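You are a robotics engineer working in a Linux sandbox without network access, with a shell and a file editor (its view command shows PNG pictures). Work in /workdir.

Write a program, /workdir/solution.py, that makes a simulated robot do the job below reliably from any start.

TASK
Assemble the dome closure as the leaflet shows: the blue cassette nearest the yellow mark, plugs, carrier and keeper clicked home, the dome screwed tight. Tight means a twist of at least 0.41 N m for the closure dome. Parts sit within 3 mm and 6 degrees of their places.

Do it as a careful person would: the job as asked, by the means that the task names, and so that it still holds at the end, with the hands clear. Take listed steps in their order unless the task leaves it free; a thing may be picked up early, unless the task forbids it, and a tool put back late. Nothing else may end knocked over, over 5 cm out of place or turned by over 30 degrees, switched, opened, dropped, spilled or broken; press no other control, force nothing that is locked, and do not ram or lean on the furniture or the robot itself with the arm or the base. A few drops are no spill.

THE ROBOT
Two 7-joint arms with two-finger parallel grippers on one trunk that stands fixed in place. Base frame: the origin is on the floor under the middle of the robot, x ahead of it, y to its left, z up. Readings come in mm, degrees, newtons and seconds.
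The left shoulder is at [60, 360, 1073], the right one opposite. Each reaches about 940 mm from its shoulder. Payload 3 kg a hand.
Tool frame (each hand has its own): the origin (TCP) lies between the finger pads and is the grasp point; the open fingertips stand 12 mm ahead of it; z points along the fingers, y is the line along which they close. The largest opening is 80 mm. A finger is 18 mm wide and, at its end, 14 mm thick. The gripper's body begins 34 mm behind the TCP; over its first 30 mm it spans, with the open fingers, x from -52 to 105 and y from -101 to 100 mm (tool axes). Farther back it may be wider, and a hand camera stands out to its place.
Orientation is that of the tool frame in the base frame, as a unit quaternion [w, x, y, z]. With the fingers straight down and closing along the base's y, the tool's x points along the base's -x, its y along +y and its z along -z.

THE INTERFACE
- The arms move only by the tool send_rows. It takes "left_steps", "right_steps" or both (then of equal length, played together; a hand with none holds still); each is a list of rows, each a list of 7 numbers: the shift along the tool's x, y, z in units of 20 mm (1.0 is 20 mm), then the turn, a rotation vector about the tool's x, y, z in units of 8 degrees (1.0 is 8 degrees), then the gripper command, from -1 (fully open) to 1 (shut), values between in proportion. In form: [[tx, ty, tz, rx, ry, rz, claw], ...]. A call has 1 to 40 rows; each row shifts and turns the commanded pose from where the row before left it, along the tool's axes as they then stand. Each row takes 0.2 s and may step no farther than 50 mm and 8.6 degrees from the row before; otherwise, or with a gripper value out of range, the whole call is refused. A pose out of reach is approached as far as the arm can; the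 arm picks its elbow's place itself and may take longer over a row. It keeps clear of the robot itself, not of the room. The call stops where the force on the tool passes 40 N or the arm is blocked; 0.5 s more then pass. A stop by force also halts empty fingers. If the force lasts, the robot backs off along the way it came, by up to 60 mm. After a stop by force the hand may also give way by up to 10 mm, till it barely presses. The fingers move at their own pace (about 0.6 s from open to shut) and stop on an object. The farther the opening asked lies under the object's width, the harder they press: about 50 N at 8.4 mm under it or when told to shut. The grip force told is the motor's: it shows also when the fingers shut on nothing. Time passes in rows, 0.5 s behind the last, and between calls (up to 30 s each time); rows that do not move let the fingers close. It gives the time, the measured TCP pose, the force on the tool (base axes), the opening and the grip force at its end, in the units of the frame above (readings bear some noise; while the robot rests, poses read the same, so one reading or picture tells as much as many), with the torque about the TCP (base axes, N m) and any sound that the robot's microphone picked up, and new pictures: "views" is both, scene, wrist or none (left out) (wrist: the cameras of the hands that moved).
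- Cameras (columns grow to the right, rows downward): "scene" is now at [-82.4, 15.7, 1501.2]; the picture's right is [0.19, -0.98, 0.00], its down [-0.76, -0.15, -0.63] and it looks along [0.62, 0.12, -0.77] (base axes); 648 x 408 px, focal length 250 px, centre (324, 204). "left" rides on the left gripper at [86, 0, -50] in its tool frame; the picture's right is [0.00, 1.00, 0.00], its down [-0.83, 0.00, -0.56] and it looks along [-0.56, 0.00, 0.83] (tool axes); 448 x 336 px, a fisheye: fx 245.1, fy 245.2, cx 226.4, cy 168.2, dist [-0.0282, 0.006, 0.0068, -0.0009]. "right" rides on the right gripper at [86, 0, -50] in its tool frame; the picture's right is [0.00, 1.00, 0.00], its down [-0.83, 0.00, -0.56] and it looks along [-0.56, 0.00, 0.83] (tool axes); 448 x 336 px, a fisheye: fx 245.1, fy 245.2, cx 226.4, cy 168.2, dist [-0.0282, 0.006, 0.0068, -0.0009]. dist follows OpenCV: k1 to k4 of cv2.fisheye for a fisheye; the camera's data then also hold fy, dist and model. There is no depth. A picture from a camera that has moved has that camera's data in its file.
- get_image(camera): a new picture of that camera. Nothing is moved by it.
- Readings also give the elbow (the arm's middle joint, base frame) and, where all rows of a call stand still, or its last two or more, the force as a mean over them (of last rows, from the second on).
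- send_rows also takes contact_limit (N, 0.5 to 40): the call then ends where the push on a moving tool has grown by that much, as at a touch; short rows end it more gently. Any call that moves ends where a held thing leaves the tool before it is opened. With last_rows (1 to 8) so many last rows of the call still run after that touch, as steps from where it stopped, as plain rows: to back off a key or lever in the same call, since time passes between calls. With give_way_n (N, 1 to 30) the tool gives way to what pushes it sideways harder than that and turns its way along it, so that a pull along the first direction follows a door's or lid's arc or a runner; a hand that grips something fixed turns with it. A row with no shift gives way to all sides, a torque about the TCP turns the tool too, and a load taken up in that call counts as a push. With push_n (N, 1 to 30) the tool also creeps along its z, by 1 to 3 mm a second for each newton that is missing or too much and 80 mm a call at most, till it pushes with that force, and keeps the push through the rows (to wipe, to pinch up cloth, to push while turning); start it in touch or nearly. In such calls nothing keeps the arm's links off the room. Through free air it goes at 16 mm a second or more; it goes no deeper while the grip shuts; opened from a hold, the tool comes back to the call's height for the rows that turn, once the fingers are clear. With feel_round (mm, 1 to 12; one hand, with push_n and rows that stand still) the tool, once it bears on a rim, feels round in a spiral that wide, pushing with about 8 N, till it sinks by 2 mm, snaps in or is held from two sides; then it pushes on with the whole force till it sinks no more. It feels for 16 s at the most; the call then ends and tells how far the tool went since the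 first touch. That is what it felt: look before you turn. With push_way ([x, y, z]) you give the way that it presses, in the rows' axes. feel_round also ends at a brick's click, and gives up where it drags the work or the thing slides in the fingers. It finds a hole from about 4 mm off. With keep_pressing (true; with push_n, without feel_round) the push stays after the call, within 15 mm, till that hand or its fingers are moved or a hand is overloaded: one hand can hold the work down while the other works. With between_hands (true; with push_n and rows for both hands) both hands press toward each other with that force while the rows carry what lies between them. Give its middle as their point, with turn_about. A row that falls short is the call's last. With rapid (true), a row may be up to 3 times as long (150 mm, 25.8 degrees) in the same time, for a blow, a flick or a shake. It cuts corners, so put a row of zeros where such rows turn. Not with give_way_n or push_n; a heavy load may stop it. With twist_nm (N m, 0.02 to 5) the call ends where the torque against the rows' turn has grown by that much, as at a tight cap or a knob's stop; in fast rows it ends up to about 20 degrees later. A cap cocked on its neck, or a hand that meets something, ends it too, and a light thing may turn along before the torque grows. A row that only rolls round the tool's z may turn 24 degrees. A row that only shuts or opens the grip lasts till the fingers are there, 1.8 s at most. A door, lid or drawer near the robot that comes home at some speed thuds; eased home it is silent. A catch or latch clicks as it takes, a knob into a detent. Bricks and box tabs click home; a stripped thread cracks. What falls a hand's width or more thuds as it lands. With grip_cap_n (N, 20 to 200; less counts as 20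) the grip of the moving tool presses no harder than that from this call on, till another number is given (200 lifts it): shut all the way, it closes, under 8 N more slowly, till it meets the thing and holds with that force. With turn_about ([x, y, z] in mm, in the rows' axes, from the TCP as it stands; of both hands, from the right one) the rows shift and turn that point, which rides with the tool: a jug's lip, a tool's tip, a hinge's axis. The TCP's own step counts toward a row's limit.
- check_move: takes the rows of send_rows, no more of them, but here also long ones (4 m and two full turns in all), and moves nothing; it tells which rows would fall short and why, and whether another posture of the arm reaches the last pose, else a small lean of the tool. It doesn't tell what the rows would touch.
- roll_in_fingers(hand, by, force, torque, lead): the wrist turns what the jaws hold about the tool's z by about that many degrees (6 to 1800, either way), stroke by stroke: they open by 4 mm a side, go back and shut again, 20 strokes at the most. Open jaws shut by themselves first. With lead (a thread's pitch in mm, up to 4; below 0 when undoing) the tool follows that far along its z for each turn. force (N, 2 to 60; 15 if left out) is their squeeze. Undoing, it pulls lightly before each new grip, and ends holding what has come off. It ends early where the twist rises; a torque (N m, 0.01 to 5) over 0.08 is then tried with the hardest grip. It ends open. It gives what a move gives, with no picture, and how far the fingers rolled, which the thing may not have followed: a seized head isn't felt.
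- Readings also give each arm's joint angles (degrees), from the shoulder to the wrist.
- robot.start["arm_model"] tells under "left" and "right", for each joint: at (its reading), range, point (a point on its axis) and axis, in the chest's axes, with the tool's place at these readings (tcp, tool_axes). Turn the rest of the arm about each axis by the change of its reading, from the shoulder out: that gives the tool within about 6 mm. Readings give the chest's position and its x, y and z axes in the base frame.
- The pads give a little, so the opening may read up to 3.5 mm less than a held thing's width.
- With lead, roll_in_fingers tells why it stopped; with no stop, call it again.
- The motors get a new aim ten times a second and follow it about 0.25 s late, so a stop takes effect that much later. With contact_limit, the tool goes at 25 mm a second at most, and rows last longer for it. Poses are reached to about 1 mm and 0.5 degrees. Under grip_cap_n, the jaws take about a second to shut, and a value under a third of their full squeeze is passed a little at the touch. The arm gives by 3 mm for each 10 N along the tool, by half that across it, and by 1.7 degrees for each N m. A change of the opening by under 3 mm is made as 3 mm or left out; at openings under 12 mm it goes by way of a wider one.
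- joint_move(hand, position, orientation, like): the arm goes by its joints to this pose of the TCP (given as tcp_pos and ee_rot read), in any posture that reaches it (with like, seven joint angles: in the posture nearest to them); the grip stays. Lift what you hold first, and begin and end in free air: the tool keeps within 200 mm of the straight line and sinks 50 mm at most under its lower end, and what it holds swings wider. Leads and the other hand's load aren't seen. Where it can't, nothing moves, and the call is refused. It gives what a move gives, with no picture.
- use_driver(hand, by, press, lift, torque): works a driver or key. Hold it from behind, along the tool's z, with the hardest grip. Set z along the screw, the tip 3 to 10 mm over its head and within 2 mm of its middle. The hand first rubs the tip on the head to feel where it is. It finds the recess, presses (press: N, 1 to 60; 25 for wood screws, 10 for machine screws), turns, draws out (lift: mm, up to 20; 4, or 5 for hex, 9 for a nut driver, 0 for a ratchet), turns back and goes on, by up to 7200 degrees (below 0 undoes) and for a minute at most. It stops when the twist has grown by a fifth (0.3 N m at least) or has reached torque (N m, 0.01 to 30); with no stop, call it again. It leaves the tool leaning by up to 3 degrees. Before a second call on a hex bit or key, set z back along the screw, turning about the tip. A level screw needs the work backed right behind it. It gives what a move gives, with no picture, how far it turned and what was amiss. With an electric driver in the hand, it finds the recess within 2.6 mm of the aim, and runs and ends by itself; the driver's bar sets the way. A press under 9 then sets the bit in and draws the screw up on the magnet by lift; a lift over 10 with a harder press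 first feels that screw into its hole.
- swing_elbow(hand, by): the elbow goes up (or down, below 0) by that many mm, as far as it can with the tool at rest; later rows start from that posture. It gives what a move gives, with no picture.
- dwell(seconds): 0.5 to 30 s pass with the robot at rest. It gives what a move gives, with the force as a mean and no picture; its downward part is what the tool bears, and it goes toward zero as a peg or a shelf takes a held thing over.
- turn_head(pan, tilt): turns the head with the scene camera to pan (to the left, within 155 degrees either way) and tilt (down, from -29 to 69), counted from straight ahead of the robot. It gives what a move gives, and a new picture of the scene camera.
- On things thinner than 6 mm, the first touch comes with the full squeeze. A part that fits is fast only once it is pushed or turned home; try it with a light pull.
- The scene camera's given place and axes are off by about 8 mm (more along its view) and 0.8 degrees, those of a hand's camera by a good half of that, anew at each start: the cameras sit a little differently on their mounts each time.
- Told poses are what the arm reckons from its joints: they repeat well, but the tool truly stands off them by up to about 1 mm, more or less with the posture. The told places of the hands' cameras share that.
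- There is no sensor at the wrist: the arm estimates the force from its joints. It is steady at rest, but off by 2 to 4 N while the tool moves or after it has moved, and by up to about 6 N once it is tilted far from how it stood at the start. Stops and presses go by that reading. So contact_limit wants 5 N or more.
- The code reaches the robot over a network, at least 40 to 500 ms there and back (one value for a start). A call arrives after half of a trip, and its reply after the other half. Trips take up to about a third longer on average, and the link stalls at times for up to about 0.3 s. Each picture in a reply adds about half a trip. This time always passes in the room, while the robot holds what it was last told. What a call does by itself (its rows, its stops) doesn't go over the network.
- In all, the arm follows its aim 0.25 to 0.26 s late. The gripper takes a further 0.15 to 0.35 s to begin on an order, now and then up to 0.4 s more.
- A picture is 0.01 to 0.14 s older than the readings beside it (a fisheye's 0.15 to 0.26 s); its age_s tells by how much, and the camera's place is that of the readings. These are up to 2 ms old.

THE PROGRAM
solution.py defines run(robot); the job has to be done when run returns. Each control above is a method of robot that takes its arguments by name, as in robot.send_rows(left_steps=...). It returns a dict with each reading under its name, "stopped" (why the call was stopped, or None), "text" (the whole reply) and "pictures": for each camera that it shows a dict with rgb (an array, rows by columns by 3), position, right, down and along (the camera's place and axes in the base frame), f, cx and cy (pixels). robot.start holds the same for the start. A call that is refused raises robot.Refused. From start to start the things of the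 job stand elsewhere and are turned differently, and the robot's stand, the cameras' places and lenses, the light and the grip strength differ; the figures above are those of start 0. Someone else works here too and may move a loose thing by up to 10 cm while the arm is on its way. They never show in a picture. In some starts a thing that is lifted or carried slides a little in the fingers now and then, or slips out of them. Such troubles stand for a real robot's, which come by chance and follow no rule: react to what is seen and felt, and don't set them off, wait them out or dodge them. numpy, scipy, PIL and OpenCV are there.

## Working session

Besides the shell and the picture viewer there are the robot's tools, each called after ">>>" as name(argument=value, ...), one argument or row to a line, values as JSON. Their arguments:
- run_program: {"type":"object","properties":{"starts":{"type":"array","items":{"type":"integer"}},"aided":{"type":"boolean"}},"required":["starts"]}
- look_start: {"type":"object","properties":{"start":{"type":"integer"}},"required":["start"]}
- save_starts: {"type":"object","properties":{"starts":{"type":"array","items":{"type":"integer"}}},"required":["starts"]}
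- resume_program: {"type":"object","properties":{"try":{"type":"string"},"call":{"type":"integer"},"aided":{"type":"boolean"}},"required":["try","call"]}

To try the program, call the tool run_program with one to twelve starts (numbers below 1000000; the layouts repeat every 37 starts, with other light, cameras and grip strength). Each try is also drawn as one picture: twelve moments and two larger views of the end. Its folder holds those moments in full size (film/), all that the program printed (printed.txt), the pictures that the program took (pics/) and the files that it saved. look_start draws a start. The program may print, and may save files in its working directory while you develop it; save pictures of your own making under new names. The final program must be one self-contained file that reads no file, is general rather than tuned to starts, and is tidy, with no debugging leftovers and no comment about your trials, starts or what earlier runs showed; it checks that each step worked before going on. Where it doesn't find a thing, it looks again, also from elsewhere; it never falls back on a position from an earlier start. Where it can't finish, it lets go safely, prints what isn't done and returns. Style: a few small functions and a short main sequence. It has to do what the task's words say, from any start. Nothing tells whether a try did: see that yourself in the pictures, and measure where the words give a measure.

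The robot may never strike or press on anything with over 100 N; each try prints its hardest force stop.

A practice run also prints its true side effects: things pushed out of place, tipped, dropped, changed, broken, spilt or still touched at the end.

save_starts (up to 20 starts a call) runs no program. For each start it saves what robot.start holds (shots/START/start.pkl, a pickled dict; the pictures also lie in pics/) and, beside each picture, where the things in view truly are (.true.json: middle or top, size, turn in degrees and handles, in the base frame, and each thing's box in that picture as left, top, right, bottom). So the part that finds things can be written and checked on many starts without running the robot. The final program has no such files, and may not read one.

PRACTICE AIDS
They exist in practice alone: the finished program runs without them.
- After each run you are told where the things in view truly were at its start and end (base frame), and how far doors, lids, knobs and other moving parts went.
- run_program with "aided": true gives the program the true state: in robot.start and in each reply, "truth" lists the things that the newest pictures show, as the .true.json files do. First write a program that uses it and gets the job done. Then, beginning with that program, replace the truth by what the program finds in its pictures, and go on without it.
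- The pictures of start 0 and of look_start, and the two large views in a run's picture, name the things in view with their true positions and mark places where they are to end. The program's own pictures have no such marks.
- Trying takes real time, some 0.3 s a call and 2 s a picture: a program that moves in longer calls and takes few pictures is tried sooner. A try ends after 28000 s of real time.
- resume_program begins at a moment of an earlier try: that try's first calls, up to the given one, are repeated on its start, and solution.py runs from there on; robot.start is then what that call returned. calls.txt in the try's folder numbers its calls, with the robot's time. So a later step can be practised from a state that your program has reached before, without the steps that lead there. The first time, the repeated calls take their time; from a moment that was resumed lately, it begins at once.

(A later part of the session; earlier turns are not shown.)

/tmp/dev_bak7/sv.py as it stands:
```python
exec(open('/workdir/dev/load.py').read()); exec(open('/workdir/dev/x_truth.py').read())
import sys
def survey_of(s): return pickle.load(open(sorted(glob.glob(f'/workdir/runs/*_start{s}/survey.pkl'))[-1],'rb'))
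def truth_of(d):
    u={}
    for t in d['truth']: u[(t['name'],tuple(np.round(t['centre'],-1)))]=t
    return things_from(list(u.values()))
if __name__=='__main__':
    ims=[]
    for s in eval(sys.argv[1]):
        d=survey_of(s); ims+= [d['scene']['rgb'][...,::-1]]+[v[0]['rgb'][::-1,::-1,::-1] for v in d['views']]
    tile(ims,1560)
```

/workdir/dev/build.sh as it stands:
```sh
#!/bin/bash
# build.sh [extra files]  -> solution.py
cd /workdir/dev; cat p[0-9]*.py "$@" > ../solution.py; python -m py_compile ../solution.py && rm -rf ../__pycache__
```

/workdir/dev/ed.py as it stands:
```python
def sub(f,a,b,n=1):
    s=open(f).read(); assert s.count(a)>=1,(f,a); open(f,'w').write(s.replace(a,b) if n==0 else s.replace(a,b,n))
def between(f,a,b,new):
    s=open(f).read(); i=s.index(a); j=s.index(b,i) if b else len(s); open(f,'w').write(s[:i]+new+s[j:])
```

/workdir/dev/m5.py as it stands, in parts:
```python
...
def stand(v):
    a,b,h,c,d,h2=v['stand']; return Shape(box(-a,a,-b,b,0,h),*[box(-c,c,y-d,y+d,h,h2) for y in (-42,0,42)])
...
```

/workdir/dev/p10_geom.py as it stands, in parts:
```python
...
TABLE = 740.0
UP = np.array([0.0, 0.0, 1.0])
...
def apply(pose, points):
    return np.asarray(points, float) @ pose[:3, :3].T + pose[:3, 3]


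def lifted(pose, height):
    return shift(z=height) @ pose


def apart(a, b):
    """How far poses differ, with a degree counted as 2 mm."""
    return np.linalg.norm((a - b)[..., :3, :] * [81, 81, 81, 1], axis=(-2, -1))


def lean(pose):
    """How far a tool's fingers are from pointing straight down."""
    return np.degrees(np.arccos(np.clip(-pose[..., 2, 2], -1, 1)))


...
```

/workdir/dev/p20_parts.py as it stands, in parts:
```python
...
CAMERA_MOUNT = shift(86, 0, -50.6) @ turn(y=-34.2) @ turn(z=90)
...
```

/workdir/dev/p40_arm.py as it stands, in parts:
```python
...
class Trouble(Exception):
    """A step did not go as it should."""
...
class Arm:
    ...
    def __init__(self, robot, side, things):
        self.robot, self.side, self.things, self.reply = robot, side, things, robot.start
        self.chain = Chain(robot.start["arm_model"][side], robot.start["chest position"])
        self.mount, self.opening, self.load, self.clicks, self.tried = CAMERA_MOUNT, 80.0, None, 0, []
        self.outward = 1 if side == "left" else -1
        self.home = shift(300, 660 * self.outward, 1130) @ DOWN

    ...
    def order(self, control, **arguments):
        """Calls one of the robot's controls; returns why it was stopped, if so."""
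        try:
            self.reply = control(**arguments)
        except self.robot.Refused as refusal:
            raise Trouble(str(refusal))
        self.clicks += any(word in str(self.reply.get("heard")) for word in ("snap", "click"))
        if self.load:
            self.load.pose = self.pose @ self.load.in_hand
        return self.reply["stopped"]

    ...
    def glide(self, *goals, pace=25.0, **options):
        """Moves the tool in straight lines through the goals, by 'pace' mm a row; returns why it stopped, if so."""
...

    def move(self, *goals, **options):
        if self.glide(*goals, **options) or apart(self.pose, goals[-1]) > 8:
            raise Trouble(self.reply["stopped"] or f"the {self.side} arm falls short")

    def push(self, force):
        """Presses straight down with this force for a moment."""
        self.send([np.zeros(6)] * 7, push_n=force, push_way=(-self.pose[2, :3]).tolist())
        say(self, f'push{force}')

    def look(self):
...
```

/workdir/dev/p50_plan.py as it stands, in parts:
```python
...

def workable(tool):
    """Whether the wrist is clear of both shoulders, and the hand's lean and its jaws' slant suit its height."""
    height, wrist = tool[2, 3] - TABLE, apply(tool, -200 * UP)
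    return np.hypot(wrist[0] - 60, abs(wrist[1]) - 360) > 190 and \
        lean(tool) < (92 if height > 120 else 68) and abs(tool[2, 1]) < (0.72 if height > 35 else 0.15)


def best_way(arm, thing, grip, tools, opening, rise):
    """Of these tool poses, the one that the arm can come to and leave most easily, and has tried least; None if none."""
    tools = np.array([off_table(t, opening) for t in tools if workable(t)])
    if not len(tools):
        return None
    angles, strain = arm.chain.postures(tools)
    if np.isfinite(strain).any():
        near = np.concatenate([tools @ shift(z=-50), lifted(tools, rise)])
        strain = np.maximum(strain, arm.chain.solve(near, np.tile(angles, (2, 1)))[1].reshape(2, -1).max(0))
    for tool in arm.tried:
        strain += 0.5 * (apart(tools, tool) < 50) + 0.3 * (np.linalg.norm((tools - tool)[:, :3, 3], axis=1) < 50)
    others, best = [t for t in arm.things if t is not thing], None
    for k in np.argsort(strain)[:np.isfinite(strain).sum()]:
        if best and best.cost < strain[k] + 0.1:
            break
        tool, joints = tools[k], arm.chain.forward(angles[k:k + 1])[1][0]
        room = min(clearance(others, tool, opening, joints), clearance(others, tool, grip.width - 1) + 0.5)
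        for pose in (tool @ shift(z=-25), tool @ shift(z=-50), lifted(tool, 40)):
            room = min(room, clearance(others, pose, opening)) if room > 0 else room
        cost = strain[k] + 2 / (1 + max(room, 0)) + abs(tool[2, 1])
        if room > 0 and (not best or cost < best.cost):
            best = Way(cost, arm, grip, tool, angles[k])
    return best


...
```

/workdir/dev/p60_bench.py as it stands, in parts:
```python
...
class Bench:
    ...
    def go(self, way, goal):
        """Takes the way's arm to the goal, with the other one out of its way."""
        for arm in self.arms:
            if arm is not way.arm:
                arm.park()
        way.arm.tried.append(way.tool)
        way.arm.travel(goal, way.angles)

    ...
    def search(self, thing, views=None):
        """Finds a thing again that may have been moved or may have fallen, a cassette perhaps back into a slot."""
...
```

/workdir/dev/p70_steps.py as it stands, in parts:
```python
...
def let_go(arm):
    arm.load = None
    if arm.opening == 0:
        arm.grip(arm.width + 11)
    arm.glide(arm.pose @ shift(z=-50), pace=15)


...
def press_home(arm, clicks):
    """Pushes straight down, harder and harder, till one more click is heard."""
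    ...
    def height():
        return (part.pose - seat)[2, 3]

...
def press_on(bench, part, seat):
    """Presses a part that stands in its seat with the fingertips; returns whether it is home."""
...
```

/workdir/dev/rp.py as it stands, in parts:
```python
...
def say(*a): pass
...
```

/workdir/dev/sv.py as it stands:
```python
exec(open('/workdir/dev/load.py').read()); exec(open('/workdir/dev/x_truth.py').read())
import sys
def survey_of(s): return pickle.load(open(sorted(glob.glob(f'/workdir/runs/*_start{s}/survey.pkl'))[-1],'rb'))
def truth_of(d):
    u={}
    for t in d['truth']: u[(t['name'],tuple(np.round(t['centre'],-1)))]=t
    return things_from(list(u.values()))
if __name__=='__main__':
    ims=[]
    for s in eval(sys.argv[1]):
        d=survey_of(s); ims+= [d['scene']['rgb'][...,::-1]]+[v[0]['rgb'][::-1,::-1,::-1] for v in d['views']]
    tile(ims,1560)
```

```bash
cd /workdir/dev; cat p60_bench.py p70_steps.py
```

```text
# ---------------------------------------------------------------- keeping track of the table

SLOTS = [shift(0, y, 8) for y in (-42, 0, 42)]
LOOKOUTS = [[(370, 200, 0), (700, 200, 0)], [(520, 60, -45), (600, 420, 30)],
            [(740, 100, -20), (400, 420, 70)], [(330, 100, -100)]]


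class Bench:
    """The arms and the things; the parts are listed in the leaflet's order."""

    def __init__(self, robot):
        things = self.things = []
        self.arms = [Arm(robot, side, things) for side in ("left", "right")]
        self.leaflet = Thing(things, "leaflet", "leaflet", WHITE)
        self.base = Thing(things, "base", "base", BLACK)
        self.dome = Thing(things, "dome", "dome", BLACK, shift(z=41))
        self.cassettes = [Thing(things, f"{name} cassette", "cassette", colour, shift(0, y, 54))
                          for name, colour, y in (("green", GREEN, 9), ("orange", ORANGE, 0), ("blue", BLUE, -9))]
        self.stand = Thing(things, "stand", "stand", BLACK)
        self.carrier = Thing(things, "carrier", "carrier", GREY, shift(z=44.3))
        self.ring = Thing(things, "ring", "ring", ORANGE, shift(z=24))
        self.keeper = Thing(things, "keeper", "keeper", WHITE, shift(z=124.3))
        self.plugs = [Thing(things, f"{name} plug", "plug", RED, shift(0, y, 44.3)) for name, y in (("first", 29), ("second", -29))]
        self.parts = [self.ring, *self.plugs, self.carrier, *self.cassettes, self.keeper, self.dome]
        self.stand.mounted, self.spots = dict(zip(self.cassettes, SLOTS)), None

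    def go(self, way, goal):
        """Takes the way's arm to the goal, with the other one out of its way."""
        for arm in self.arms:
            if arm is not way.arm:
                arm.park()
        way.arm.tried.append(way.tool)
        way.arm.travel(goal, way.angles)

    @property
    def free_arms(self):
        return [arm for arm in self.arms if not arm.load]

    def look_at(self, point, headings=range(0, 360, 15)):
        """A picture from as nearly above the point as a hand can easily get."""
        ways = []
        for rank, (back, height) in enumerate(((-20, 200), (60, 200), (-20, 320), (110, 320), (240, 320))):
            tools = [shift(*point[:2], TABLE + height) @ turn(z=heading) @ shift(-back) @ DOWN for heading in headings]
            for way in filter(None, (best_way(arm, None, Grip(None, 80, 80, 0), tools, 80, 0) for arm in self.free_arms)):
                ways.append((way.cost + 2 * rank + np.linalg.norm((way.arm.pose - way.tool)[:3, 3]) / 700, way))
        if not ways:
            return []
        way = min(ways, key=itemgetter(0))[1]
        self.go(way, way.tool)
        way.arm.grip(80)
        return [way.arm.look()]

    def survey(self, missing):
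        """Finds these things, looking from more places while one is missing; returns the views."""
        views = []
        for arm in self.arms:
            arm.park()
        for places in LOOKOUTS:
            for arm in self.free_arms:
                arm.grip(80)
                for x, y, heading in places:
                    arm.travel(shift(x, y * arm.outward, 1060) @ turn(z=heading * arm.outward) @ DOWN)
                    views.append(arm.look())
                arm.park()
            missing = [thing for thing in missing if not find(views, thing)]
            if not missing:
                break
        if set(missing) - {self.leaflet}:
            raise Trouble("not found: " + ", ".join(thing.name for thing in missing))
        return views

    def search(self, thing, views=None):
        """Finds a thing again that may have been moved or may have fallen, a cassette perhaps back into a slot."""
        if not find(views or self.look_at(thing.middle), thing):
            self.survey([thing])
            find(self.look_at(thing.middle), thing)
        for slot in SLOTS if thing in self.cassettes else []:
            if np.linalg.norm(apply(self.stand.pose @ slot, CASSETTE.mid) - thing.middle) < 10:
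                self.stand.mounted[thing], thing.pose = slot, self.stand.pose @ slot

    def take_stock(self):
        """Finds everything, and the spots between the things where a part may be put down."""
        views = self.survey([thing for thing in self.things if thing not in self.cassettes])
        self.sort_cassettes(views)
        self.find_mark(views)
        hull = cv2.convexHull(np.float32([t.middle[:2] for t in self.things if t is not self.leaflet]))
        self.spots = np.array([spot for spot in product(range(250, 950, 20), range(-700, 700, 20))
                               if cv2.pointPolygonTest(hull, spot, False) >= 0], float)

    def sort_cassettes(self, views):
        """Tells by their colours which cassette stands in which slot."""
        stand, strip = self.stand, np.array([list(product(range(-18, 19, 6), [0], (72, 76)))], float)

        def match(cassette, slot):
            points = apply(stand.pose @ slot, strip)
            return sum(np.mean(v.likeness(points, cassette.colour) * v.shows(v.project(points))) for v in views)

        order = max(permutations(self.cassettes), key=lambda order: sum(map(match, order, SLOTS)))
        if min(map(match, order, SLOTS)) < 0.2:
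            raise Trouble("the cassettes' colours aren't seen")
        stand.mounted = dict(zip(order, SLOTS))
        stand.put(stand.pose)

    def find_mark(self, views):
        """Turns the base's frame so that the yellow mark lies on its -y side."""
        base, mark = self.base, np.array(list(product(range(-8, 9, 2), range(-55, -48), (16, 22))), float)
        heading = np.degrees(np.arctan2(base.pose[1, 0], base.pose[0, 0]))
        for side in (None, 0, 90, -90):
            if side is not None:
                views = self.look_at(base.middle, heading + side + np.array([-20, 0, 20] if side else [0, 180]))
                base.put(measure(views, base, base.pose, FLAT).pose)
            yellow = [max([np.percentile(-sample(v.tints, v.project(apply(base.pose @ flip, mark)))[..., 2], 90) for v in views
                           if v.sees(apply(base.pose @ flip, mark[None])).all()], default=0) for flip in (UPRIGHT, HALF_TURN)]
            note('mark', np.round(yellow, 2))
            if max(yellow) > max(0.25, min(yellow) + 0.18):
                return base.put(base.pose @ (UPRIGHT if yellow[0] > yellow[1] else HALF_TURN))
        raise Trouble("the yellow mark isn't seen")


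# ---------------------------------------------------------------- the steps of the job

FLAT = [3, 3, 0.3, 0.2, 0.2, 3]
FIRM, LOOSE = [0.5, 0.8, 0.5, 0.8, 1.5, 0.8], [4, 0.8, 4, 0.8, 8, 0.8]
PROBES = [(0, 0), (1.5, 0), (-1.5, 0), (0, 1.3), (0, -1.3), (3, 0), (-3, 0)]


def track(view, thing):
    """Corrects the pose of a thing that was seen a moment ago, unless it is hidden."""
    fit = measure([view], thing, thing.pose, FLAT)
    note(thing.name, 'tracked', fit, thing.pose)
    if fit.count > 40:
        if fit.quality < 0.2 or np.linalg.norm(apply(fit.pose, thing.shape.mid) - thing.middle) > 6:
            raise Moved(f"the {thing.name} isn't where it was")
        thing.put(fit.pose)


def check_load(arm, view):
    """Checks that the part is still held, and corrects its pose where it has slid in the fingers."""
    part = arm.load
    if abs(arm.width - part.grip.width + 1) > 3 or arm.width < 1.5:
        raise Trouble(f"the {part.name} isn't held as it should be")
    firm, loose = (measure([view], part, part.pose, slack, arm.pose) for slack in (FIRM, LOOSE))
    note(part.name, 'held', firm, part.pose, arm.pose)
    note(part.name, '  loose', loose, part.pose, arm.pose)
    if firm.count > 30 and max(firm.quality, loose.quality) < 0.35:
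        raise Trouble(f"the {part.name} isn't seen in the fingers as it was taken")
    if firm.count > 30 and loose.quality > firm.quality + 0.2:
        part.pose, part.in_hand = loose.pose, inv(arm.pose) @ loose.pose


def seated(views, part, seat):
    """Whether the views show the part in its seat, or just short of it."""
    fit = measure(views, part, seat, [1.5, 1.5, 3, 3, 3, 2])
    note(part.name, 'seated', fit, seat)
    off = apply(fit.pose, part.shape.mid) - apply(seat, part.shape.mid)
    return fit.quality > 0.4 and np.hypot(*off[:2]) < 3 and off[2] < (8 if part.kind.press else 4)


def reach_for(bench, way, thing):
    """Brings the open fingers round the thing, checking on the way that it stays; returns the grip's pose."""
    arm, grip = way.arm, inv(thing.pose) @ way.tool
    bench.go(way, way.tool @ shift(z=-50))
    arm.grip(way.grip.opening)
    track(arm.look(), thing)
    tool = off_table(thing.pose @ grip, way.grip.opening)
    grip = inv(thing.pose) @ tool
    arm.move(tool @ shift(z=-25), pace=10, contact_limit=15)
    arm.move(tool, pace=5, contact_limit=12)
    track(arm.look(), thing)
    return thing.pose @ grip


def take(bench, way, part):
    arm, tool = way.arm, reach_for(bench, way, bench.stand if part in bench.stand.mounted else part)
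    miss = (inv(arm.pose) @ tool)[:3, 3] * [1, 0, 1]
    arm.grip(0, grip_cap_n=20 if part is bench.ring else 200)
    bench.stand.mounted.pop(part, None)
    arm.load, part.grip, part.in_hand = part, way.grip, shift(*miss) @ inv(tool) @ part.pose
    arm.move(lifted(arm.pose, 45), pace=10)
    check_load(arm, arm.look())


def let_go(arm):
    arm.load = None
    if arm.opening == 0:
        arm.grip(arm.width + 11)
    arm.glide(arm.pose @ shift(z=-50), pace=15)


def put_down(bench, arm, stages, hover=30):
    """Sets the held part on the table, in the first of these poses that the arm can reach."""
    part = arm.load
    way = next(filter(None, (placing(arm, part, part.grip, part.in_hand, stage, hover) for stage in stages)), None)
    if not way:
        raise Trouble(f"no place to put the {part.name}")
    bench.go(way, lifted(way.tool, hover))
    arm.glide(lifted(way.tool, -1.5), pace=4, contact_limit=6)
    let_go(arm)
    part.pose = way.tool @ part.in_hand


def hold_lug(bench, hold):
    reach_for(bench, hold, bench.base)
    if abs(hold.arm.grip(0, grip_cap_n=200) - hold.grip.width) > 2:
        raise Trouble("the base's lug isn't held")


def slide_path(base, hold, goal):
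    """The poses in which a hand that holds a lug slides the base to the goal; None if the way isn't free."""
    way, yaw, chain = (goal - base.pose)[:3, 3], turn_between(base.pose, goal)[2], hold.arm.chain
    poses = [shift(*way * t) @ base.pose @ turn(z=yaw * t) for t in np.linspace(0, 1, 12)[1:]]
    tools = np.array(poses) @ inv(base.pose) @ hold.tool
    angles, strain = chain.solve(tools, np.tile(hold.angles, (len(tools), 1)))
    free = all(clearance(base.others, tool, hold.grip.opening, joints) > 2 and
               all(base.shape.gap(pose, t.shape, t.pose) > 3 for t in base.others)
               for pose, tool, joints in zip(poses, tools, chain.forward(angles)[1]))
    return tools if free and strain.max() < 3 else None


def slide_base(bench, suits):
    """Slides the base by a lug to a roomy place that suits."""
    base = bench.base
    holds = pickups(bench.arms, base, base.pose)
    goals = sorted(stages(base, bench.spots), key=lambda goal: abs(turn_between(base.pose, goal)[2]) // 50)
    for goal, hold in product(goals, holds):
        path = slide_path(base, hold, goal) if apart(base.pose, goal) > 50 else None
        if path is not None and base.supposing(goal, suits):
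            note('SLIDE', hold.arm.side, show(base.pose), show(goal))
            hold_lug(bench, hold)
            hold.arm.move(*path, pace=6)
            base.put(goal)
            let_go(hold.arm)
            return bench.search(base)
    raise Trouble("the base can't be moved to a better place")


def make_room(bench, part):
    """Moves aside the nearest loose thing that keeps the hands from the part."""
    def free():
        return pickups(bench.arms, part, part.pose)

    fixed = {*bench.base.mounted, *bench.stand.pieces, bench.leaflet}
    for thing in sorted(set(part.others) - fixed, key=lambda t: np.linalg.norm(t.middle - part.middle)):
        if thing.supposing(lifted(thing.pose, -1000), free):
            note('ROOM', thing.name)
            if thing is bench.base:
                return slide_base(bench, free)
            picks = pickups(bench.arms, thing, thing.pose)
            for stage in stages(thing, bench.spots):
                move = cheapest_move(picks, thing, thing.pose, stage)
                if move and thing.supposing(stage, free):
                    take(bench, move.pick, thing)
                    return put_down(bench, move.pick.arm, [stage])
    raise Trouble(f"no way to take the {part.name}")


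def line_up(bench, arm):
    """Brings the held part just over its seat; returns the seat's pose."""
    part, base, kind = arm.load, bench.base, arm.load.kind
    way = placing(arm, part, part.grip, part.in_hand, lifted(base.pose @ part.seat, kind.drop))
    if not way:
        raise Trouble(f"the {part.name} can't be set in as it is held")
    seat = inv(base.pose) @ lifted(way.tool, -kind.drop) @ part.in_hand
    bench.go(way, lifted(way.tool, kind.entry - kind.drop + 18))
    for height in (18, 4):
        arm.move(lifted(base.pose @ seat, kind.entry + height) @ inv(part.in_hand), pace=4, contact_limit=8)
        view = arm.look()
        check_load(arm, view)
        if part is not bench.dome:
            track(view, base)
    return base.pose @ seat


def press_home(arm, clicks):
    """Pushes straight down, harder and harder, till one more click is heard."""
    for force in (22, 30):
        if arm.clicks == clicks:
            arm.push(force)
    for pace in (0.7, 1.8):
        if arm.clicks == clicks:
            arm.glide(lifted(arm.pose, -18), pace=pace)
            say(arm, f'shove')


def lower_in(arm, seat):
    """Lowers the held part into its seat, trying a little to each side where it lands on the rim."""
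    part, kind, clicks = arm.load, arm.load.kind, arm.clicks
    axes = unit([np.cross(arm.pose[:3, 1], UP), arm.pose[:3, 1] * [1, 1, 0]])

    def height():
        return (part.pose - seat)[2, 3]

    for probe in PROBES:
        aim = shift(*np.dot(probe, axes)) @ seat @ inv(part.in_hand)
        arm.move(lifted(aim, kind.entry + 3), pace=4)
        if not arm.glide(lifted(aim, -7), pace=3, contact_limit=6):
            raise Trouble(f"the {part.name} meets nothing at its seat")
        say(arm, f'in {probe}'); note('   off', show(inv(seat) @ part.pose))
        if kind.press:
            arm.push(12)
            if height() < kind.catch:
                press_home(arm, clicks)
        if arm.clicks > clicks or height() < (4 if kind.press else kind.catch):
            return
        arm.move(lifted(arm.pose, kind.entry + 3 - height()), pace=4)
        check_load(arm, arm.look())
    raise Trouble(f"the {part.name} doesn't go in")


def set_in(bench, arm):
    """Sets the held part into its seat and lets go; returns whether it is heard or seen to be home."""
    part, clicks = arm.load, arm.clicks
    try:
        seat = line_up(bench, arm)
    except Moved:
        arm.move(lifted(arm.pose, 50))
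        bench.search(bench.base)
        seat = line_up(bench, arm)
    if part is bench.ring:
        arm.move(lifted(seat, part.kind.drop) @ inv(part.in_hand), pace=3, contact_limit=6)
    else:
        lower_in(arm, seat)
    let_go(arm)
    part.pose = seat
    return arm.clicks > clicks if part.kind.press else seated([arm.look()], part, seat)


def press_on(bench, part, seat):
    """Presses a part that stands in its seat with the fingertips; returns whether it is home."""
    press = part.kind.press
    tools = [seat @ like @ press.pose for like in part.kind.likes]
    ways = list(filter(None, (best_way(arm, part, press, tools, press.opening, 30) for arm in bench.arms)))
    if not ways:
        raise Trouble(f"no way to press the {part.name} home")
    way = min(ways, key=lambda way: way.cost)
    arm, clicks = way.arm, way.arm.clicks
    bench.go(way, lifted(way.tool, 30))
    track(arm.look(), bench.base)
    tool = bench.base.pose @ part.seat @ inv(seat) @ way.tool
    arm.grip(press.opening, grip_cap_n=200)
    arm.move(lifted(tool, 15), pace=5)
    touched = arm.glide(lifted(tool, -7), pace=3, contact_limit=6)
    if touched:
        press_home(arm, clicks)
    home = arm.clicks > clicks or touched and (arm.pose - tool)[2, 3] < 2.5
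    arm.move(lifted(arm.pose, 40), pace=10)
    return home


def carry(bench, part, seat):
    """Takes a part to its seat, or to a place for a better grip; returns whether it is home."""
    move = plan(bench.arms, part, seat, stages(part, bench.spots))
    if not move:
        return make_room(bench, part)
    note('PLAN', part.name, move.pick.arm.side, [i for i, g in enumerate(part.kind.grips) if g is move.pick.grip], round(move.cost, 1), 'direct' if move.goal is seat else show(move.goal))
    take(bench, move.pick, part)
    if move.goal is seat:
        return set_in(bench, move.pick.arm)
    put_down(bench, move.pick.arm, [move.goal])
    return False


def advance(bench, part):
    """Looks at a part and does what it needs next; returns whether it is home."""
    seat, sought = bench.base.pose @ part.seat, bench.stand if part in bench.stand.mounted else part
    views = bench.look_at(sought.middle)
    if np.linalg.norm((part.pose - seat)[:2, 3]) < 10 and seated(views, part, seat):
        home = not part.kind.press or press_on(bench, part, seat)
    else:
        bench.search(sought, views)
        home = carry(bench, part, lifted(seat, part.kind.drop))
    if home:
        bench.base.mounted[part], part.pose = part.seat, bench.base.pose @ part.seat
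    return home


def clear_hands(bench):
    """Sets down whatever is held, from well above since it may have swung in the fingers, and draws the hands back."""
    for arm in sorted(bench.arms, key=lambda arm: -arm.pose[2, 3]):
        if arm.load and arm.grip(0) > 1.5:
            hover = 20 + 2 * arm.load.shape.half.max()
            arm.glide(lifted(arm.pose, hover), pace=5)
            put_down(bench, arm, stages(arm.load, bench.spots), hover)
        elif arm.load or not arm.parked:
            let_go(arm)
        arm.park()


def persist(bench, step, part):
    """Repeats a step till it is done; after a trouble, with free hands and a new look at the base."""
    troubled = False
    for arm in bench.arms:
        arm.tried.clear()
    for _ in range(15):
        try:
            if troubled:
                clear_hands(bench)
                bench.search(bench.base)
            troubled = False
            if step(bench, part):
                return
        except Trouble as trouble:
            print(f"{part.name}: {trouble}; trying again")
            for arm in bench.arms: say(arm, 'TROUBLE')
            troubled = True
    raise Trouble(f"the {part.name} keeps failing")
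```

```bash
cd /workdir/dev; cat p80_screw.py; cat x_truth.py x_log.py x5.py; cat ed.py
```

```text
# ---------------------------------------------------------------- screwing the dome on

SWEEP = Shape(cyl(125, 208, 300), cyl(75, 300, 480))
PITCH, SCREWED = 3, 32  # the thread's pitch, and the height of the dome's rim when it is down
TIGHT = 0.7  # N m; well over the 0.41 asked for, since the arms read a twist only roughly


def screw_ways(bench):
    """A way to hold one of the base's lugs, and one for the other hand to turn the knob; None if there are none."""
    base, dome, knob, pairs = bench.base, bench.dome, bench.dome.kind.grips[0], []
    tools = [dome.pose @ like @ knob.pose for like in ROUND]
    for hold in pickups(bench.arms, base, base.pose):
        turner = next(arm for arm in bench.arms if arm is not hold.arm)
        forearm = np.linspace(*hold.arm.chain.forward(hold.angles[None])[1][0, 3:5], 20)
        room = min(HAND.gap(hold.tool, SWEEP, base.pose), np.hypot(*(forearm - dome.middle)[:, :2].T).min() - 180)
        way = room > 10 and best_way(turner, dome, knob, tools, knob.opening, 150)
        if way and hold.cost + way.cost < 1.5:
            pairs.append((hold.cost + way.cost - room / 100, hold, way))
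    return min(pairs, key=itemgetter(0))[1:] if pairs else None


def twist(holder, turner):
    """The twist between the hands about the turning one's axis, as they read it at rest."""
    torques = []
    for arm in (turner, holder):
        arm.order(arm.robot.dwell, seconds=0.5)
        lever = (arm.pose - turner.pose)[:3, 3] / 1000
        torques.append(arm.read("torque")[2] + np.cross(lever, arm.read("mean force"))[2])
    note('twist', np.round(torques, 2))
    return (torques[0] - torques[1]) / 2


def spin_down(turner):
    """Turns the knob stroke by stroke till the twist rises."""
    for _ in range(4):
        turner.order(turner.robot.roll_in_fingers, hand=turner.side, by=900, force=20, torque=0.45, lead=PITCH)
        say(turner, 'rolled')
        if "twist at the wrist rose" in turner.reply["text"]:
            return
        if turner.width < 30:
            raise Trouble("the dome's knob isn't held")
    raise Trouble("the dome doesn't come to a stop")


def tighten(holder, turner):
    """Turns the knob on by half degrees till the twist is reached."""
    slack = twist(holder, turner)
    turner.grip(0, grip_cap_n=200)
    for _ in range(30):
        if twist(holder, turner) - slack > TIGHT:
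            return
        turner.send([[0, 0, 0, 0, 0, 0.5]])
    raise Trouble("the twist doesn't rise")


def gauge(view, base, dome, sunk=0.0):
    """Measures the dome's height on the base, after the knob was felt to sink by so much."""
    expected = lifted(dome.pose, -sunk)
    fit = measure([view], dome, expected, [2, 2, 5, 1, 1, 1])
    note('dome', 'down', fit, expected)
    height = (fit.pose if fit.quality > 0.25 else expected)[2, 3] - TABLE
    base.mounted[dome] = shift(z=np.clip(height, SCREWED, dome.seat[2, 3]))
    base.put(base.pose)
    return height


def screw(bench, dome):
    """Holds the base with one hand and screws the dome down with the other; returns whether it is tight."""
    base, ways = bench.base, screw_ways(bench)
    if not ways:
        return slide_base(bench, lambda: screw_ways(bench))
    hold, way = ways
    turner, knob = way.arm, inv(dome.pose) @ way.tool
    hold_lug(bench, hold)
    turner.travel(lifted(way.tool, 150), way.angles)
    turner.move(lifted(way.tool, 50))
    turner.grip(way.grip.opening)
    view = turner.look()
    gauge(view, base, dome)
    track(view, base)
    grip = dome.pose @ knob
    turner.move(grip, pace=5, contact_limit=10)
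    spin_down(turner)
    sunk = (grip - turner.pose)[2, 3]
    tighten(hold.arm, turner)
    let_go(turner)
    height = gauge(turner.look(), base, dome, sunk)
    if height > SCREWED + 3.5:
        turner.move(turner.pose @ shift(z=50), pace=5, contact_limit=10)
        turner.order(turner.robot.roll_in_fingers, hand=turner.side, by=-90 - max(sunk, 0) / PITCH * 360, force=40, lead=-PITCH)
        turner.grip(way.grip.opening)
        raise Trouble("the dome has stuck before it was down")
    turner.move(lifted(turner.pose, 100))
    clear_hands(bench)
    return True


# ---------------------------------------------------------------- the job

def run(robot):
    bench = Bench(robot)
    try:
        for arm in bench.arms:
            arm.calibrate()
        bench.take_stock()
        for part in bench.parts:
            persist(bench, advance, part)
        persist(bench, screw, bench.dome)
        print("The closure is assembled and its dome is tight.")
    except Trouble as trouble:
        missing = [f"the {part.name} isn't set in" for part in bench.parts if part not in bench.base.mounted]
        print(f"Stopped: {trouble}. Not done: " + ", ".join(missing + ["the dome isn't screwed tight."]))
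        with suppress(Trouble):
            clear_hands(bench)

# dev only: truth -> poses
def truth_pose(t):
    n=t['name']; c=np.array(t['centre'],float); Y=turn(z=t['yaw']); lying=t['tilt']>45
    if n=='closure base': return 'base',shift(c[0],c[1],TABLE)@Y
    if n=='slotted stand': return 'stand',shift(c[0],c[1],TABLE)@Y
    if n=='leaflet': return 'leaflet',shift(c[0],c[1],TABLE)@Y@shift(y=-97)@turn(x=-29.5)
    if n=='sealing ring': return 'ring',shift(*c)@Y@shift(z=-4)
    if n=='port plug': return 'plug',(shift(c[0],c[1],TABLE+7.9)@Y@turn(y=-90) if lying else shift(*c)@Y)@shift(z=-10.7)
    if n=='cassette carrier': return 'carrier',shift(*c)@Y@(turn(x=90) if lying else np.eye(4))@shift(z=-34)
    if n=='cassette keeper': return 'keeper',shift(*c)@Y@shift(z=-7)
    if n=='closure dome': return 'dome',shift(*c)@Y@(turn(x=-90) if lying else np.eye(4))@shift(z=-72)
    if 'splice' in n: return n.split()[0],shift(*c)@Y@shift(z=-40)
    return None,None
def things_from(truth):
    out={}; things=[]
    for t in truth:
        n,p=truth_pose(t)
        if n is None: continue
        kind='cassette' if n in('green','blue','orange') else n
        if n=='plug': n='plug1' if 'plug0' in out else 'plug0'
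        out[n]=Thing(things,n,kind,COL[n]); out[n].pose=p
    return out
def show(T): return np.r_[T[:3,3],turn_between(np.eye(4),T)].round(1)

COL=dict(leaflet=WHITE,base=BLACK,dome=BLACK,green=GREEN,blue=BLUE,orange=ORANGE,carrier=GREY,ring=ORANGE,keeper=WHITE,plug0=RED,plug1=RED,stand=BLACK)

import pickle
LOG=[]; NOTES=[]; BENCH=[]
class Spy:
    def __init__(s,r): s.r=r; s.start=r.start; s.Refused=r.Refused; s.n=0
    def __getattr__(s,name):
        f=getattr(s.r,name)
        def g(**k):
            r=f(**k); s.n+=1; LOG.append((name,k,r)); return r
        return g
def save_log():
    pickle.dump(LOG,open('log.pkl','wb'))
    pickle.dump((dict(BENCH[0].arms[0].robot.start),NOTES),open('notes.pkl','wb'))
def say(arm,tag=''):
    r=arm.reply
    extra=[l for l in r['text'].split('\n') if not l.startswith(('t:','left_','right_','chest','head pan','truth','left joints allow','right joints allow','stops so far')) and l.strip()]
    print(f"[{arm.robot.n}] {tag} {arm.read('tcp_pos')} F{np.array(r.get(arm.side+'_mean force',arm.read('contact_force'))).round(0)} w{arm.width}",' | '.join(e.split('): ')[-1][:30] if e.startswith('stopped in') else e[:200] for e in extra))
def true_of(name):
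    key={'base':'closure base','stand':'slotted stand','carrier':'carrier','keeper':'keeper'}.get(name,'plug' if 'plug' in name else name.split()[0])
    return [t for t in (LOG[-1][2].get('truth') or []) if key in t['name']]
def tell(*a): pass
_init=Bench.__init__
def _new(self,r): _init(self,r); BENCH.append(self)
Bench.__init__=_new
def snapshot():
    b=BENCH[0]
    return dict(n=len(LOG),spots=b.spots,things={t.name:(t.pose,{p.name:o for p,o in t.mounted.items()},t.in_hand,[i for i,g in enumerate(t.kind.grips) if g is t.grip]) for t in b.things},
        arms=[(a.mount,a.opening,a.load and a.load.name,{k:v for k,v in a.reply.items() if k not in('pictures','truth','arm_model')}) for a in b.arms])
def note(*a):
    a=list(a); rec=None
    for i,f in enumerate(a):
        if isinstance(f,Fit):
            old=a[i+1]; fr=a[i+2] if len(a)>i+2 else None
            d=show(f.pose) if old is None else np.r_[(f.pose-old)[:3,3],turn_between(old,f.pose)].round(1) if fr is None else show(inv(fr)@f.pose@inv(old)@fr)
            th=[t for t in BENCH[0].things if t.name==a[0]][0]; mid=apply(f.pose,th.shape.mid)
            tr=sorted(true_of(a[0]),key=lambda t:np.linalg.norm(mid-t['centre']))
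            err=f"E{(mid-tr[0]['centre']).round(0)}" if tr and a[0]!='leaflet' else ''
            rec=(a[0],a[1],tuple(f),old,tr[:1]); a=a[:i]+[f'q{f.quality:.2f} n{f.count}',d,err]; break
    NOTES.append((rec or str(a[0]),snapshot()))
    print(f' {len(LOG)}',*a,flush=True)

_run=run
def run(robot):
    import sys,builtins
    np.set_printoptions(precision=2,suppress=True,linewidth=200)
    out=sys.stdout; f=open('out.txt','w'); sys.stdout=f
    try: _run(Spy(robot))
    finally:
        sys.stdout=out; f.close(); save_log()
        print(''.join(l[:110].rstrip()+'\n' for l in open('out.txt') if l.rstrip().endswith('again') and not l.startswith((' ','[')) or l.startswith(('Stopped','The clo'))))
def sub(f,a,b,n=1):
    s=open(f).read(); assert s.count(a)>=1,(f,a); open(f,'w').write(s.replace(a,b) if n==0 else s.replace(a,b,n))
def between(f,a,b,new):
    s=open(f).read(); i=s.index(a); j=s.index(b,i) if b else len(s); open(f,'w').write(s[:i]+new+s[j:])
```

```bash
cd /workdir/dev; mkdir -p /workdir/bak && cp -r /workdir/dev/p*.py /workdir/bak/ && cat > /tmp/e.py <<'EOF'
import sys; sys.path.insert(0,'/workdir/dev')
from ed import *
between('p50_plan.py','def workable(tool)','def best_way','''def workable(arm, tool):
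    """Whether the wrist is clear of both shoulders, and the hand's lean and its jaws' slant suit its height."""
    height, (x, y, _) = tool[2, 3] - TABLE, apply(tool, -200 * UP)
    own, other = (np.hypot(x - 60, y - 360 * side) for side in (arm.outward, -arm.outward))
    return own > 190 and other > 260 and \\
        lean(tool) < (92 if height > 120 else 68) and abs(tool[2, 1]) < (0.72 if height > 35 else 0.15)


''')
sub('p50_plan.py','if workable(t)]','if workable(arm, t)]')
between('p40_arm.py','    def move(self','    def push(','''    def move(self, *goals, **options):
        """Glides through the goals and makes sure of arriving; a hand that was pressing gets there at the second go."""
        stopped = self.glide(*goals, **options)
        if not stopped and apart(self.pose, goals[-1]) > 3:
            stopped = self.glide(goals[-1], **options)
        if stopped or apart(self.pose, goals[-1]) > 8:
            raise Trouble(stopped or f"the {self.side} arm falls short")

''')
sub('p40_arm.py','self.load, self.clicks, self.tried = CAMERA_MOUNT, 80.0, None, 0, []','self.load, self.clicked, self.tried = CAMERA_MOUNT, 80.0, None, False, []')
sub('p40_arm.py','self.clicks += any(','self.clicked |= any(')
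sub('p70_steps.py','''            let_go(hold.arm)
            return bench.search(base)''','''            let_go(hold.arm)
            bench.start_afresh()
            return bench.search(base)''')
between('p70_steps.py','def press_home','def lower_in','''def press_home(arm):
    """Pushes straight down, harder and harder, till a click is heard."""
    for force in (22, 30):
        if not arm.clicked:
            arm.push(force)
    if not arm.clicked:
        arm.glide(lifted(arm.pose, -18), pace=0.7)
        say(arm, f'shove')


''')
sub('p70_steps.py','part, kind, clicks = arm.load, arm.load.kind, arm.clicks','part, kind = arm.load, arm.load.kind')
sub('p70_steps.py','press_home(arm, clicks)','press_home(arm)',0)
sub('p70_steps.py','if arm.clicks > clicks or height()','if arm.clicked or height()')
sub('p70_steps.py','part, clicks = arm.load, arm.clicks\n','part = arm.load\n')
sub('p70_steps.py','return arm.clicks > clicks if part.kind.press','return arm.clicked if part.kind.press')
sub('p70_steps.py','''    arm, clicks = way.arm, way.arm.clicks
''','''    arm = way.arm
''')
sub('p70_steps.py','home = arm.clicks > clicks or touched','home = arm.clicked or touched')
sub('p70_steps.py','home = not part.kind.press or press_on(bench, part, seat)','home = not part.kind.press or any(arm.clicked for arm in bench.arms) or press_on(bench, part, seat)')
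sub('p70_steps.py','''    bench.stand.mounted.pop(part, None)
''','''    bench.stand.mounted.pop(part, None)
    for each in bench.arms:
        each.clicked = False
''')
sub('p70_steps.py','''    for arm in bench.arms:
        arm.tried.clear()
''','''    bench.start_afresh()
''')
sub('p60_bench.py','''    @property
    def free_arms''','''    def start_afresh(self):
        """Forgets which tool poses have been tried."""
        for arm in self.arms:
            arm.tried.clear()

    @property
    def free_arms''')
sub('p70_steps.py','FLAT = [3, 3, 0.3, 0.2, 0.2, 3]','FLAT = [3, 3, 1, 0.2, 0.2, 3]')
EOF
python /tmp/e.py; grep -n "clicks\|FLAT" p*.py; cat t8.py; cat o.sh; cat rp.py
```

```text
p50_plan.py:8:# One that clicks home has a 'press': the fingertips on its top.
p60_bench.py:118:                base.put(measure(views, base, base.pose, FLAT).pose)
p70_steps.py:5:FLAT = [3, 3, 1, 0.2, 0.2, 3]
p70_steps.py:12:    fit = measure([view], thing, thing.pose, FLAT)
exec(open('/workdir/dev/sv.py').read().split("\nif __n"+"ame__")[0])
class R: pass
SEATS=[('ring',shift(z=52)),('plug0',shift(0,29,47.3)),('plug1',shift(0,-29,47.3)),('carrier',shift(z=44.3)),('green',shift(0,9,54)),('orange',shift(0,0,54)),('blue',shift(0,-9,54)),('keeper',shift(z=124.3)),('dome',shift(z=41))]
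def hull_spots(T):
    P=np.array([t.middle[:2] for n,t in T.items() if n!='leaflet'],np.float32)
    H=cv2.convexHull(P)
    return np.array([(x,y) for x in range(250,950,20) for y in range(-600,600,20) if cv2.pointPolygonTest(H,(x,y),True)>=0],float)
def world(s):
    d=survey_of(s); r=R(); r.start=d['start']; T=truth_of(d); things=T['base'].things
    return T,[Arm(r,x,things) for x in('left','right')]
def gi(th,g): return [i for i,h in enumerate(th.kind.grips) if h is g][0]
if __name__=='__main__':
  for s in eval(sys.argv[1]):
    T,arms=world(s); spots=hull_spots(T); out=[]; t0=time.time()
    for n,rel in SEATS:
        th=T[n]; seat=T['base'].pose@rel; txt=n[:2]+':'
        if len(sys.argv)<3 or n.rstrip('01') in sys.argv[2]:
          for k in range(4):
            m=plan(arms,th,seat,stages(th,spots))
            if not m: txt+='XX'; break
            txt+=f"{m.pick.arm.side[0]}{gi(th,m.pick.grip)}({m.cost:.1f})"
            th.pose=m.goal
            if m.goal is seat: break
          else: txt+='XX'
          out.append(txt)
        th.pose=T['base'].pose@shift(z=24) if n=='ring' else lifted(seat,-3) if 'plug' in n else seat
    print(s,f'{time.time()-t0:.0f}s',' '.join(out),flush=True)
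#!/bin/bash
# o.sh RUN from to : log lines between call numbers
grep -v -E "^(right|left|chest|head|stops so)" /workdir/runs/$1*/out.txt | awk -v a=${2:-0} -v b=${3:-9999} '{ if (match($0,/^ ?\[?[0-9]+/)) {s=substr($0,RSTART,RLENGTH); gsub(/[^0-9]/,"",s); n=s+0}; if(n>=a&&n<=b) print }' | sed -E 's/ +/ /g; s/\[ /[/g; s/the force on the tool changed/touch/' | cut -c1-${4:-150}
# offline replay helpers: L,start,N=run_of(name); b=bench_at(start,N,call); v=view_at(b,L,call)
exec(open('/workdir/dev/load.py').read()); exec(open('/workdir/dev/x_truth.py').read())
import sys
def say(*a): pass
class R: Refused=Exception
def run_of(name):
    d=sorted(glob.glob(f'/workdir/runs/{name}*'))[0]
    return (pickle.load(open(d+'/log.pkl','rb')),*pickle.load(open(d+'/notes.pkl','rb')))
def bench_from(start,s):
    r=R(); r.start=start; b=Bench(r); T={t.name:t for t in b.things}; b.spots=s['spots']; b.T=T
    for n,(pose,m,ih,g) in s['things'].items():
        t=T[n]; t.pose=pose; t.mounted={T[k]:o for k,o in m.items()}; t.in_hand=ih; t.grip=t.kind.grips[g[0]] if g and g[0]<len(t.kind.grips) else None
    for a,(mount,op,load,reply) in zip(b.arms,s['arms']): a.mount=mount; a.opening=op; a.load=T.get(load); a.reply=reply
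    return b
def bench_at(start,N,call): return bench_from(start,[s for _,s in N if s['n']>=call][0] if N[-1][1]['n']>=call else N[-1][1])
def view_at(b,L,call):
    r=L[call-1][2]; side=list(r['pictures'])[0]; a=b.arms[side=='right']; a.reply=r
    return View(r['pictures'][side],a.pose@a.mount,[(fingers(round(a.width)),a.pose)]),a
def overlay(v,items,sc=4,pad=25):
    im=cv2.resize(v.lens['rgb'][...,::-1].copy(),None,fx=sc,fy=sc,interpolation=cv2.INTER_CUBIC); im=(255*(im/255.)**0.7).astype(np.uint8); P=[]
    for shape,pose,c in items:
        px=v.edges(shape,pose)[1]; P+=list(px)
        for p in px: cv2.circle(im,tuple(np.int32((p+.5)*sc)),1,c,-1)
    if not P: return im[::-sc,::-sc]
    lo=np.maximum(np.min(P,0)-pad,0).astype(int)*sc; hi=(np.max(P,0)+pad).astype(int)*sc
    return im[lo[1]:hi[1],lo[0]:hi[0]][::-1,::-1]
def gi(th,g): return [i for i,h in enumerate(th.kind.grips) if h is g][0]
```

```bash
cd /workdir/dev; export OMP_NUM_THREADS=1 OPENBLAS_NUM_THREADS=1; (python t8.py "range(37,56)" > /tmp/t8a.txt 2>&1 &) ; timeout 570 python t8.py "range(56,74)" > /tmp/t8b.txt 2>&1; cat /tmp/t8a.txt /tmp/t8b.txt | cut -c1-220
```

```text
37 27s ri:r0(0.8) pl:l8(2.7)l0(1.7) pl:r0(1.5) ca:r9(1.7)l0(0.7) gr:r0(0.7) or:l1(1.0) bl:l1(1.1) ke:l2(0.9) do:l5(4.0)r3(0.4)
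38 29s ri:r0(0.7) pl:r8(2.4)l0(0.9) pl:l9(2.9)l0(0.9) ca:r10(2.2)l0(0.7) gr:r0(0.6) or:r0(0.8) bl:r0(0.8) ke:l1(0.7) do:r3(0.7)
39 23s ri:r0(0.8) pl:r9(2.2)l0(1.1) pl:r0(1.1) ca:r0(0.8) gr:r0(0.6) or:l1(0.7) bl:r0(0.8) ke:l1(2.5) do:r5(4.1)l2(0.4)
40 26s ri:r0(0.8) pl:r0(1.2) pl:l8(2.2)l0(1.2) ca:r10(2.6)r0(1.1) gr:r0(0.6) or:r1(0.8) bl:r1(0.7) ke:r0(0.7) do:l2(0.4)
41 27s ri:l0(0.8) pl:l9(2.3)l0(1.2) pl:r0(0.9) ca:l0(0.6) gr:r1(0.6) or:l0(0.8) bl:r1(0.8) ke:r0(0.7) do:l2(0.3)
42 22s ri:r0(0.8) pl:l3(2.3)l0(1.1) pl:l0(1.2) ca:r0(2.4) gr:r0(0.6) or:l1(0.8) bl:r0(0.7) ke:r1(0.7) do:r5(4.2)l2(0.3)
43 16s ri:r0(0.8) pl:l0(0.9) pl:r0(2.9) ca:l0(0.7) gr:r0(0.6) or:l1(0.7) bl:r0(0.8) ke:r0(0.7) do:XX
44 21s ri:r0(0.8) pl:r0(0.9) pl:r4(2.5)l0(1.3) ca:r0(0.6) gr:r0(0.6) or:r2(1.6) bl:r1(1.0) ke:r2(1.2) do:r3(0.7)
45 23s ri:l0(0.8) pl:l0(1.1) pl:l4(2.2)l0(1.0) ca:l4(1.6)r0(0.6) gr:l0(0.6) or:l0(0.8) bl:l0(0.8) ke:r0(0.9) do:l3(1.8)
46 26s ri:r0(0.7) pl:r9(2.4)l0(1.2) pl:l8(2.6)r0(1.4) ca:l5(1.9)r0(0.9) gr:r0(0.6) or:r0(0.8) bl:r0(0.7) ke:r0(0.7) do:l1(0.9)
47 43s ri:r0(0.8) pl:l9(2.5)r0(1.1) pl:l9(2.4)r0(1.1) ca:l2(3.0)r0(0.9) gr:l1(0.7) or:l1(0.7) bl:l1(0.8) ke:r0(0.7) do:l6(4.2)l2(0.3)
48 69s ri:r0(0.8) pl:l2(2.6)l0(1.4) pl:r9(2.5)l0(1.4) ca:l0(0.6) gr:r0(0.6) or:r0(0.7) bl:r0(0.7) ke:l0(0.6) do:r5(3.5)l2(0.4)
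49 24s ri:r0(0.8) pl:l5(2.7)l0(1.2) pl:l0(1.2) ca:l3(1.7)l0(0.7) gr:r0(0.6) or:l0(0.7) bl:l0(0.7) ke:r0(0.7) do:r2(0.7)
50 23s ri:r0(0.8) pl:l8(2.0)l0(1.0) pl:r0(1.1) ca:l2(1.5)l0(0.6) gr:r0(0.5) or:r0(0.7) bl:r0(0.7) ke:r0(0.7) do:r4(2.3)
51 36s ri:r0(0.9) pl:r9(2.1)l0(1.0) pl:r9(2.2)l0(1.1) ca:l0(0.4) gr:l1(0.6) or:l0(0.8) bl:l0(0.7) ke:l0(0.7) do:r4(2.3)
52 14s ri:r0(0.9) pl:r0(0.9) pl:r0(1.1) ca:r2(1.6)r0(0.7) gr:l1(0.6) or:l0(0.8) bl:l0(0.8) ke:r2(1.0) do:r3(0.8)
53 56s ri:l0(0.8) pl:l8(2.7)l0(1.2) pl:r5(2.6)r0(1.2) ca:r0(0.7) gr:r1(0.6) or:l0(0.8) bl:r1(0.8) ke:l1(0.7) do:r3(0.3)
54 31s ri:r0(0.8) pl:l8(3.3)l0(1.4) pl:r6(4.9)r0(2.9) ca:r0(1.2) gr:l1(0.6) or:l0(0.7) bl:l0(0.7) ke:r0(0.7) do:r2(0.4)
56 80s ri:r0(1.2) pl:l8(3.6)r0(2.4) pl:r5(4.0)r0(2.5) ca:l2(2.3)l0(1.4) gr:r0(0.6) or:r0(0.8) bl:r0(0.8) ke:r5(1.1) do:r3(0.9)
57 31s ri:r0(0.8) pl:l8(2.2)l0(1.0) pl:r9(2.2)l0(1.0) ca:l0(0.6) gr:l0(0.5) or:l1(0.7) bl:l1(0.7) ke:l0(0.7) do:r3(0.5)
58 26s ri:r0(0.8) pl:l8(2.2)l0(1.0) pl:l0(1.2) ca:r4(2.2)l0(1.1) gr:l0(0.6) or:l0(0.7) bl:l0(0.7) ke:r0(0.6) do:r3(0.7)
59 96s ri:l0(0.8) pl:r0(1.2) pl:r0(1.8) ca:r5(0.6)r0(2.6)r1(0.3) gr:r1(0.6) or:l1(0.7) bl:r0(0.7) ke:r1(0.7) do:r4(0.8)
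60 27s ri:r0(0.7) pl:r9(2.4)l0(1.2) pl:l3(2.7)l0(1.2) ca:r3(2.9)r0(1.9) gr:r0(0.6) or:l0(0.8) bl:l0(0.8) ke:r0(0.7) do:r3(0.8)
61 25s ri:r0(1.0) pl:l9(2.4)l0(1.2) pl:r0(1.2) ca:r0(0.8) gr:l0(0.7) or:l1(0.8) bl:l1(0.8) ke:l3(2.0)l0(0.7) do:r5(3.5)l2(0.4)
62 31s ri:r0(0.8) pl:r9(2.6)l0(1.3) pl:l8(3.6)r0(1.0) ca:l0(0.6) gr:r0(0.6) or:l1(0.7) bl:l1(0.7) ke:r0(0.6) do:r1(0.4)
63 28s ri:l0(0.8) pl:r9(2.8)l0(1.4) pl:r0(1.3) ca:l9(3.9)r0(1.2) gr:r1(0.6) or:l1(0.7) bl:l1(0.8) ke:r0(0.7) do:r3(0.6)
64 26s ri:l0(0.8) pl:l0(1.9) pl:l9(2.2)r0(0.9) ca:r0(0.7) gr:l0(0.5) or:l1(0.7) bl:l1(0.7) ke:l0(0.7) do:r3(0.4)
65 27s ri:r0(0.8) pl:l0(0.9) pl:l8(3.8)r0(2.2) ca:r9(1.6)l0(0.6) gr:r0(0.5) or:r1(0.8) bl:r1(0.7) ke:l1(0.7) do:l2(0.4)
66 22s ri:r0(0.8) pl:r0(0.9) pl:r5(3.0)l0(1.3) ca:l2(2.2)r0(1.2) gr:l0(0.5) or:l0(0.7) bl:l0(0.7) ke:l1(0.7) do:l2(0.5)
67 25s ri:r0(0.8) pl:l4(2.7)r0(1.2) pl:r9(2.2)l0(1.0) ca:l8(1.6)l0(0.6) gr:r0(0.6) or:r1(0.8) bl:r1(0.7) ke:r1(0.7) do:l3(0.7)
68 30s ri:r0(0.8) pl:l8(2.5)l0(1.2) pl:l8(2.5)r0(1.2) ca:r3(2.9)r0(1.9) gr:r0(0.6) or:r0(0.8) bl:r0(0.8) ke:l0(0.7) do:r5(3.3)l2(0.4)
69 44s ri:l0(0.8) pl:r0(1.1) pl:l8(2.2)l0(1.1) ca:r9(1.7)l0(0.6) gr:r1(0.6) or:l1(0.7) bl:l1(0.7) ke:l1(0.7) do:r3(0.4)
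70 18s ri:r1(1.4) pl:l0(1.3) pl:l0(0.9) ca:r2(1.5)r0(0.6) gr:l1(0.6) or:l1(0.8) bl:l1(0.8) ke:l0(0.6) do:XX
```

```bash
cd /workdir/dev; sleep 20; tail -n 1 /tmp/t8a.txt; pkill -f t8.py; ./build.sh x_truth.py x_log.py x5.py
```

```text
55 38s ri:r0(0.8) pl:l8(2.3)l0(1.2) pl:r8(2.7)l0(1.6) ca:l0(2.5)r1(0.2) gr:l1(0.6) or:l0(0.7) bl:l0(0.7) ke:r0(0.7) do:r4(0.9)
```

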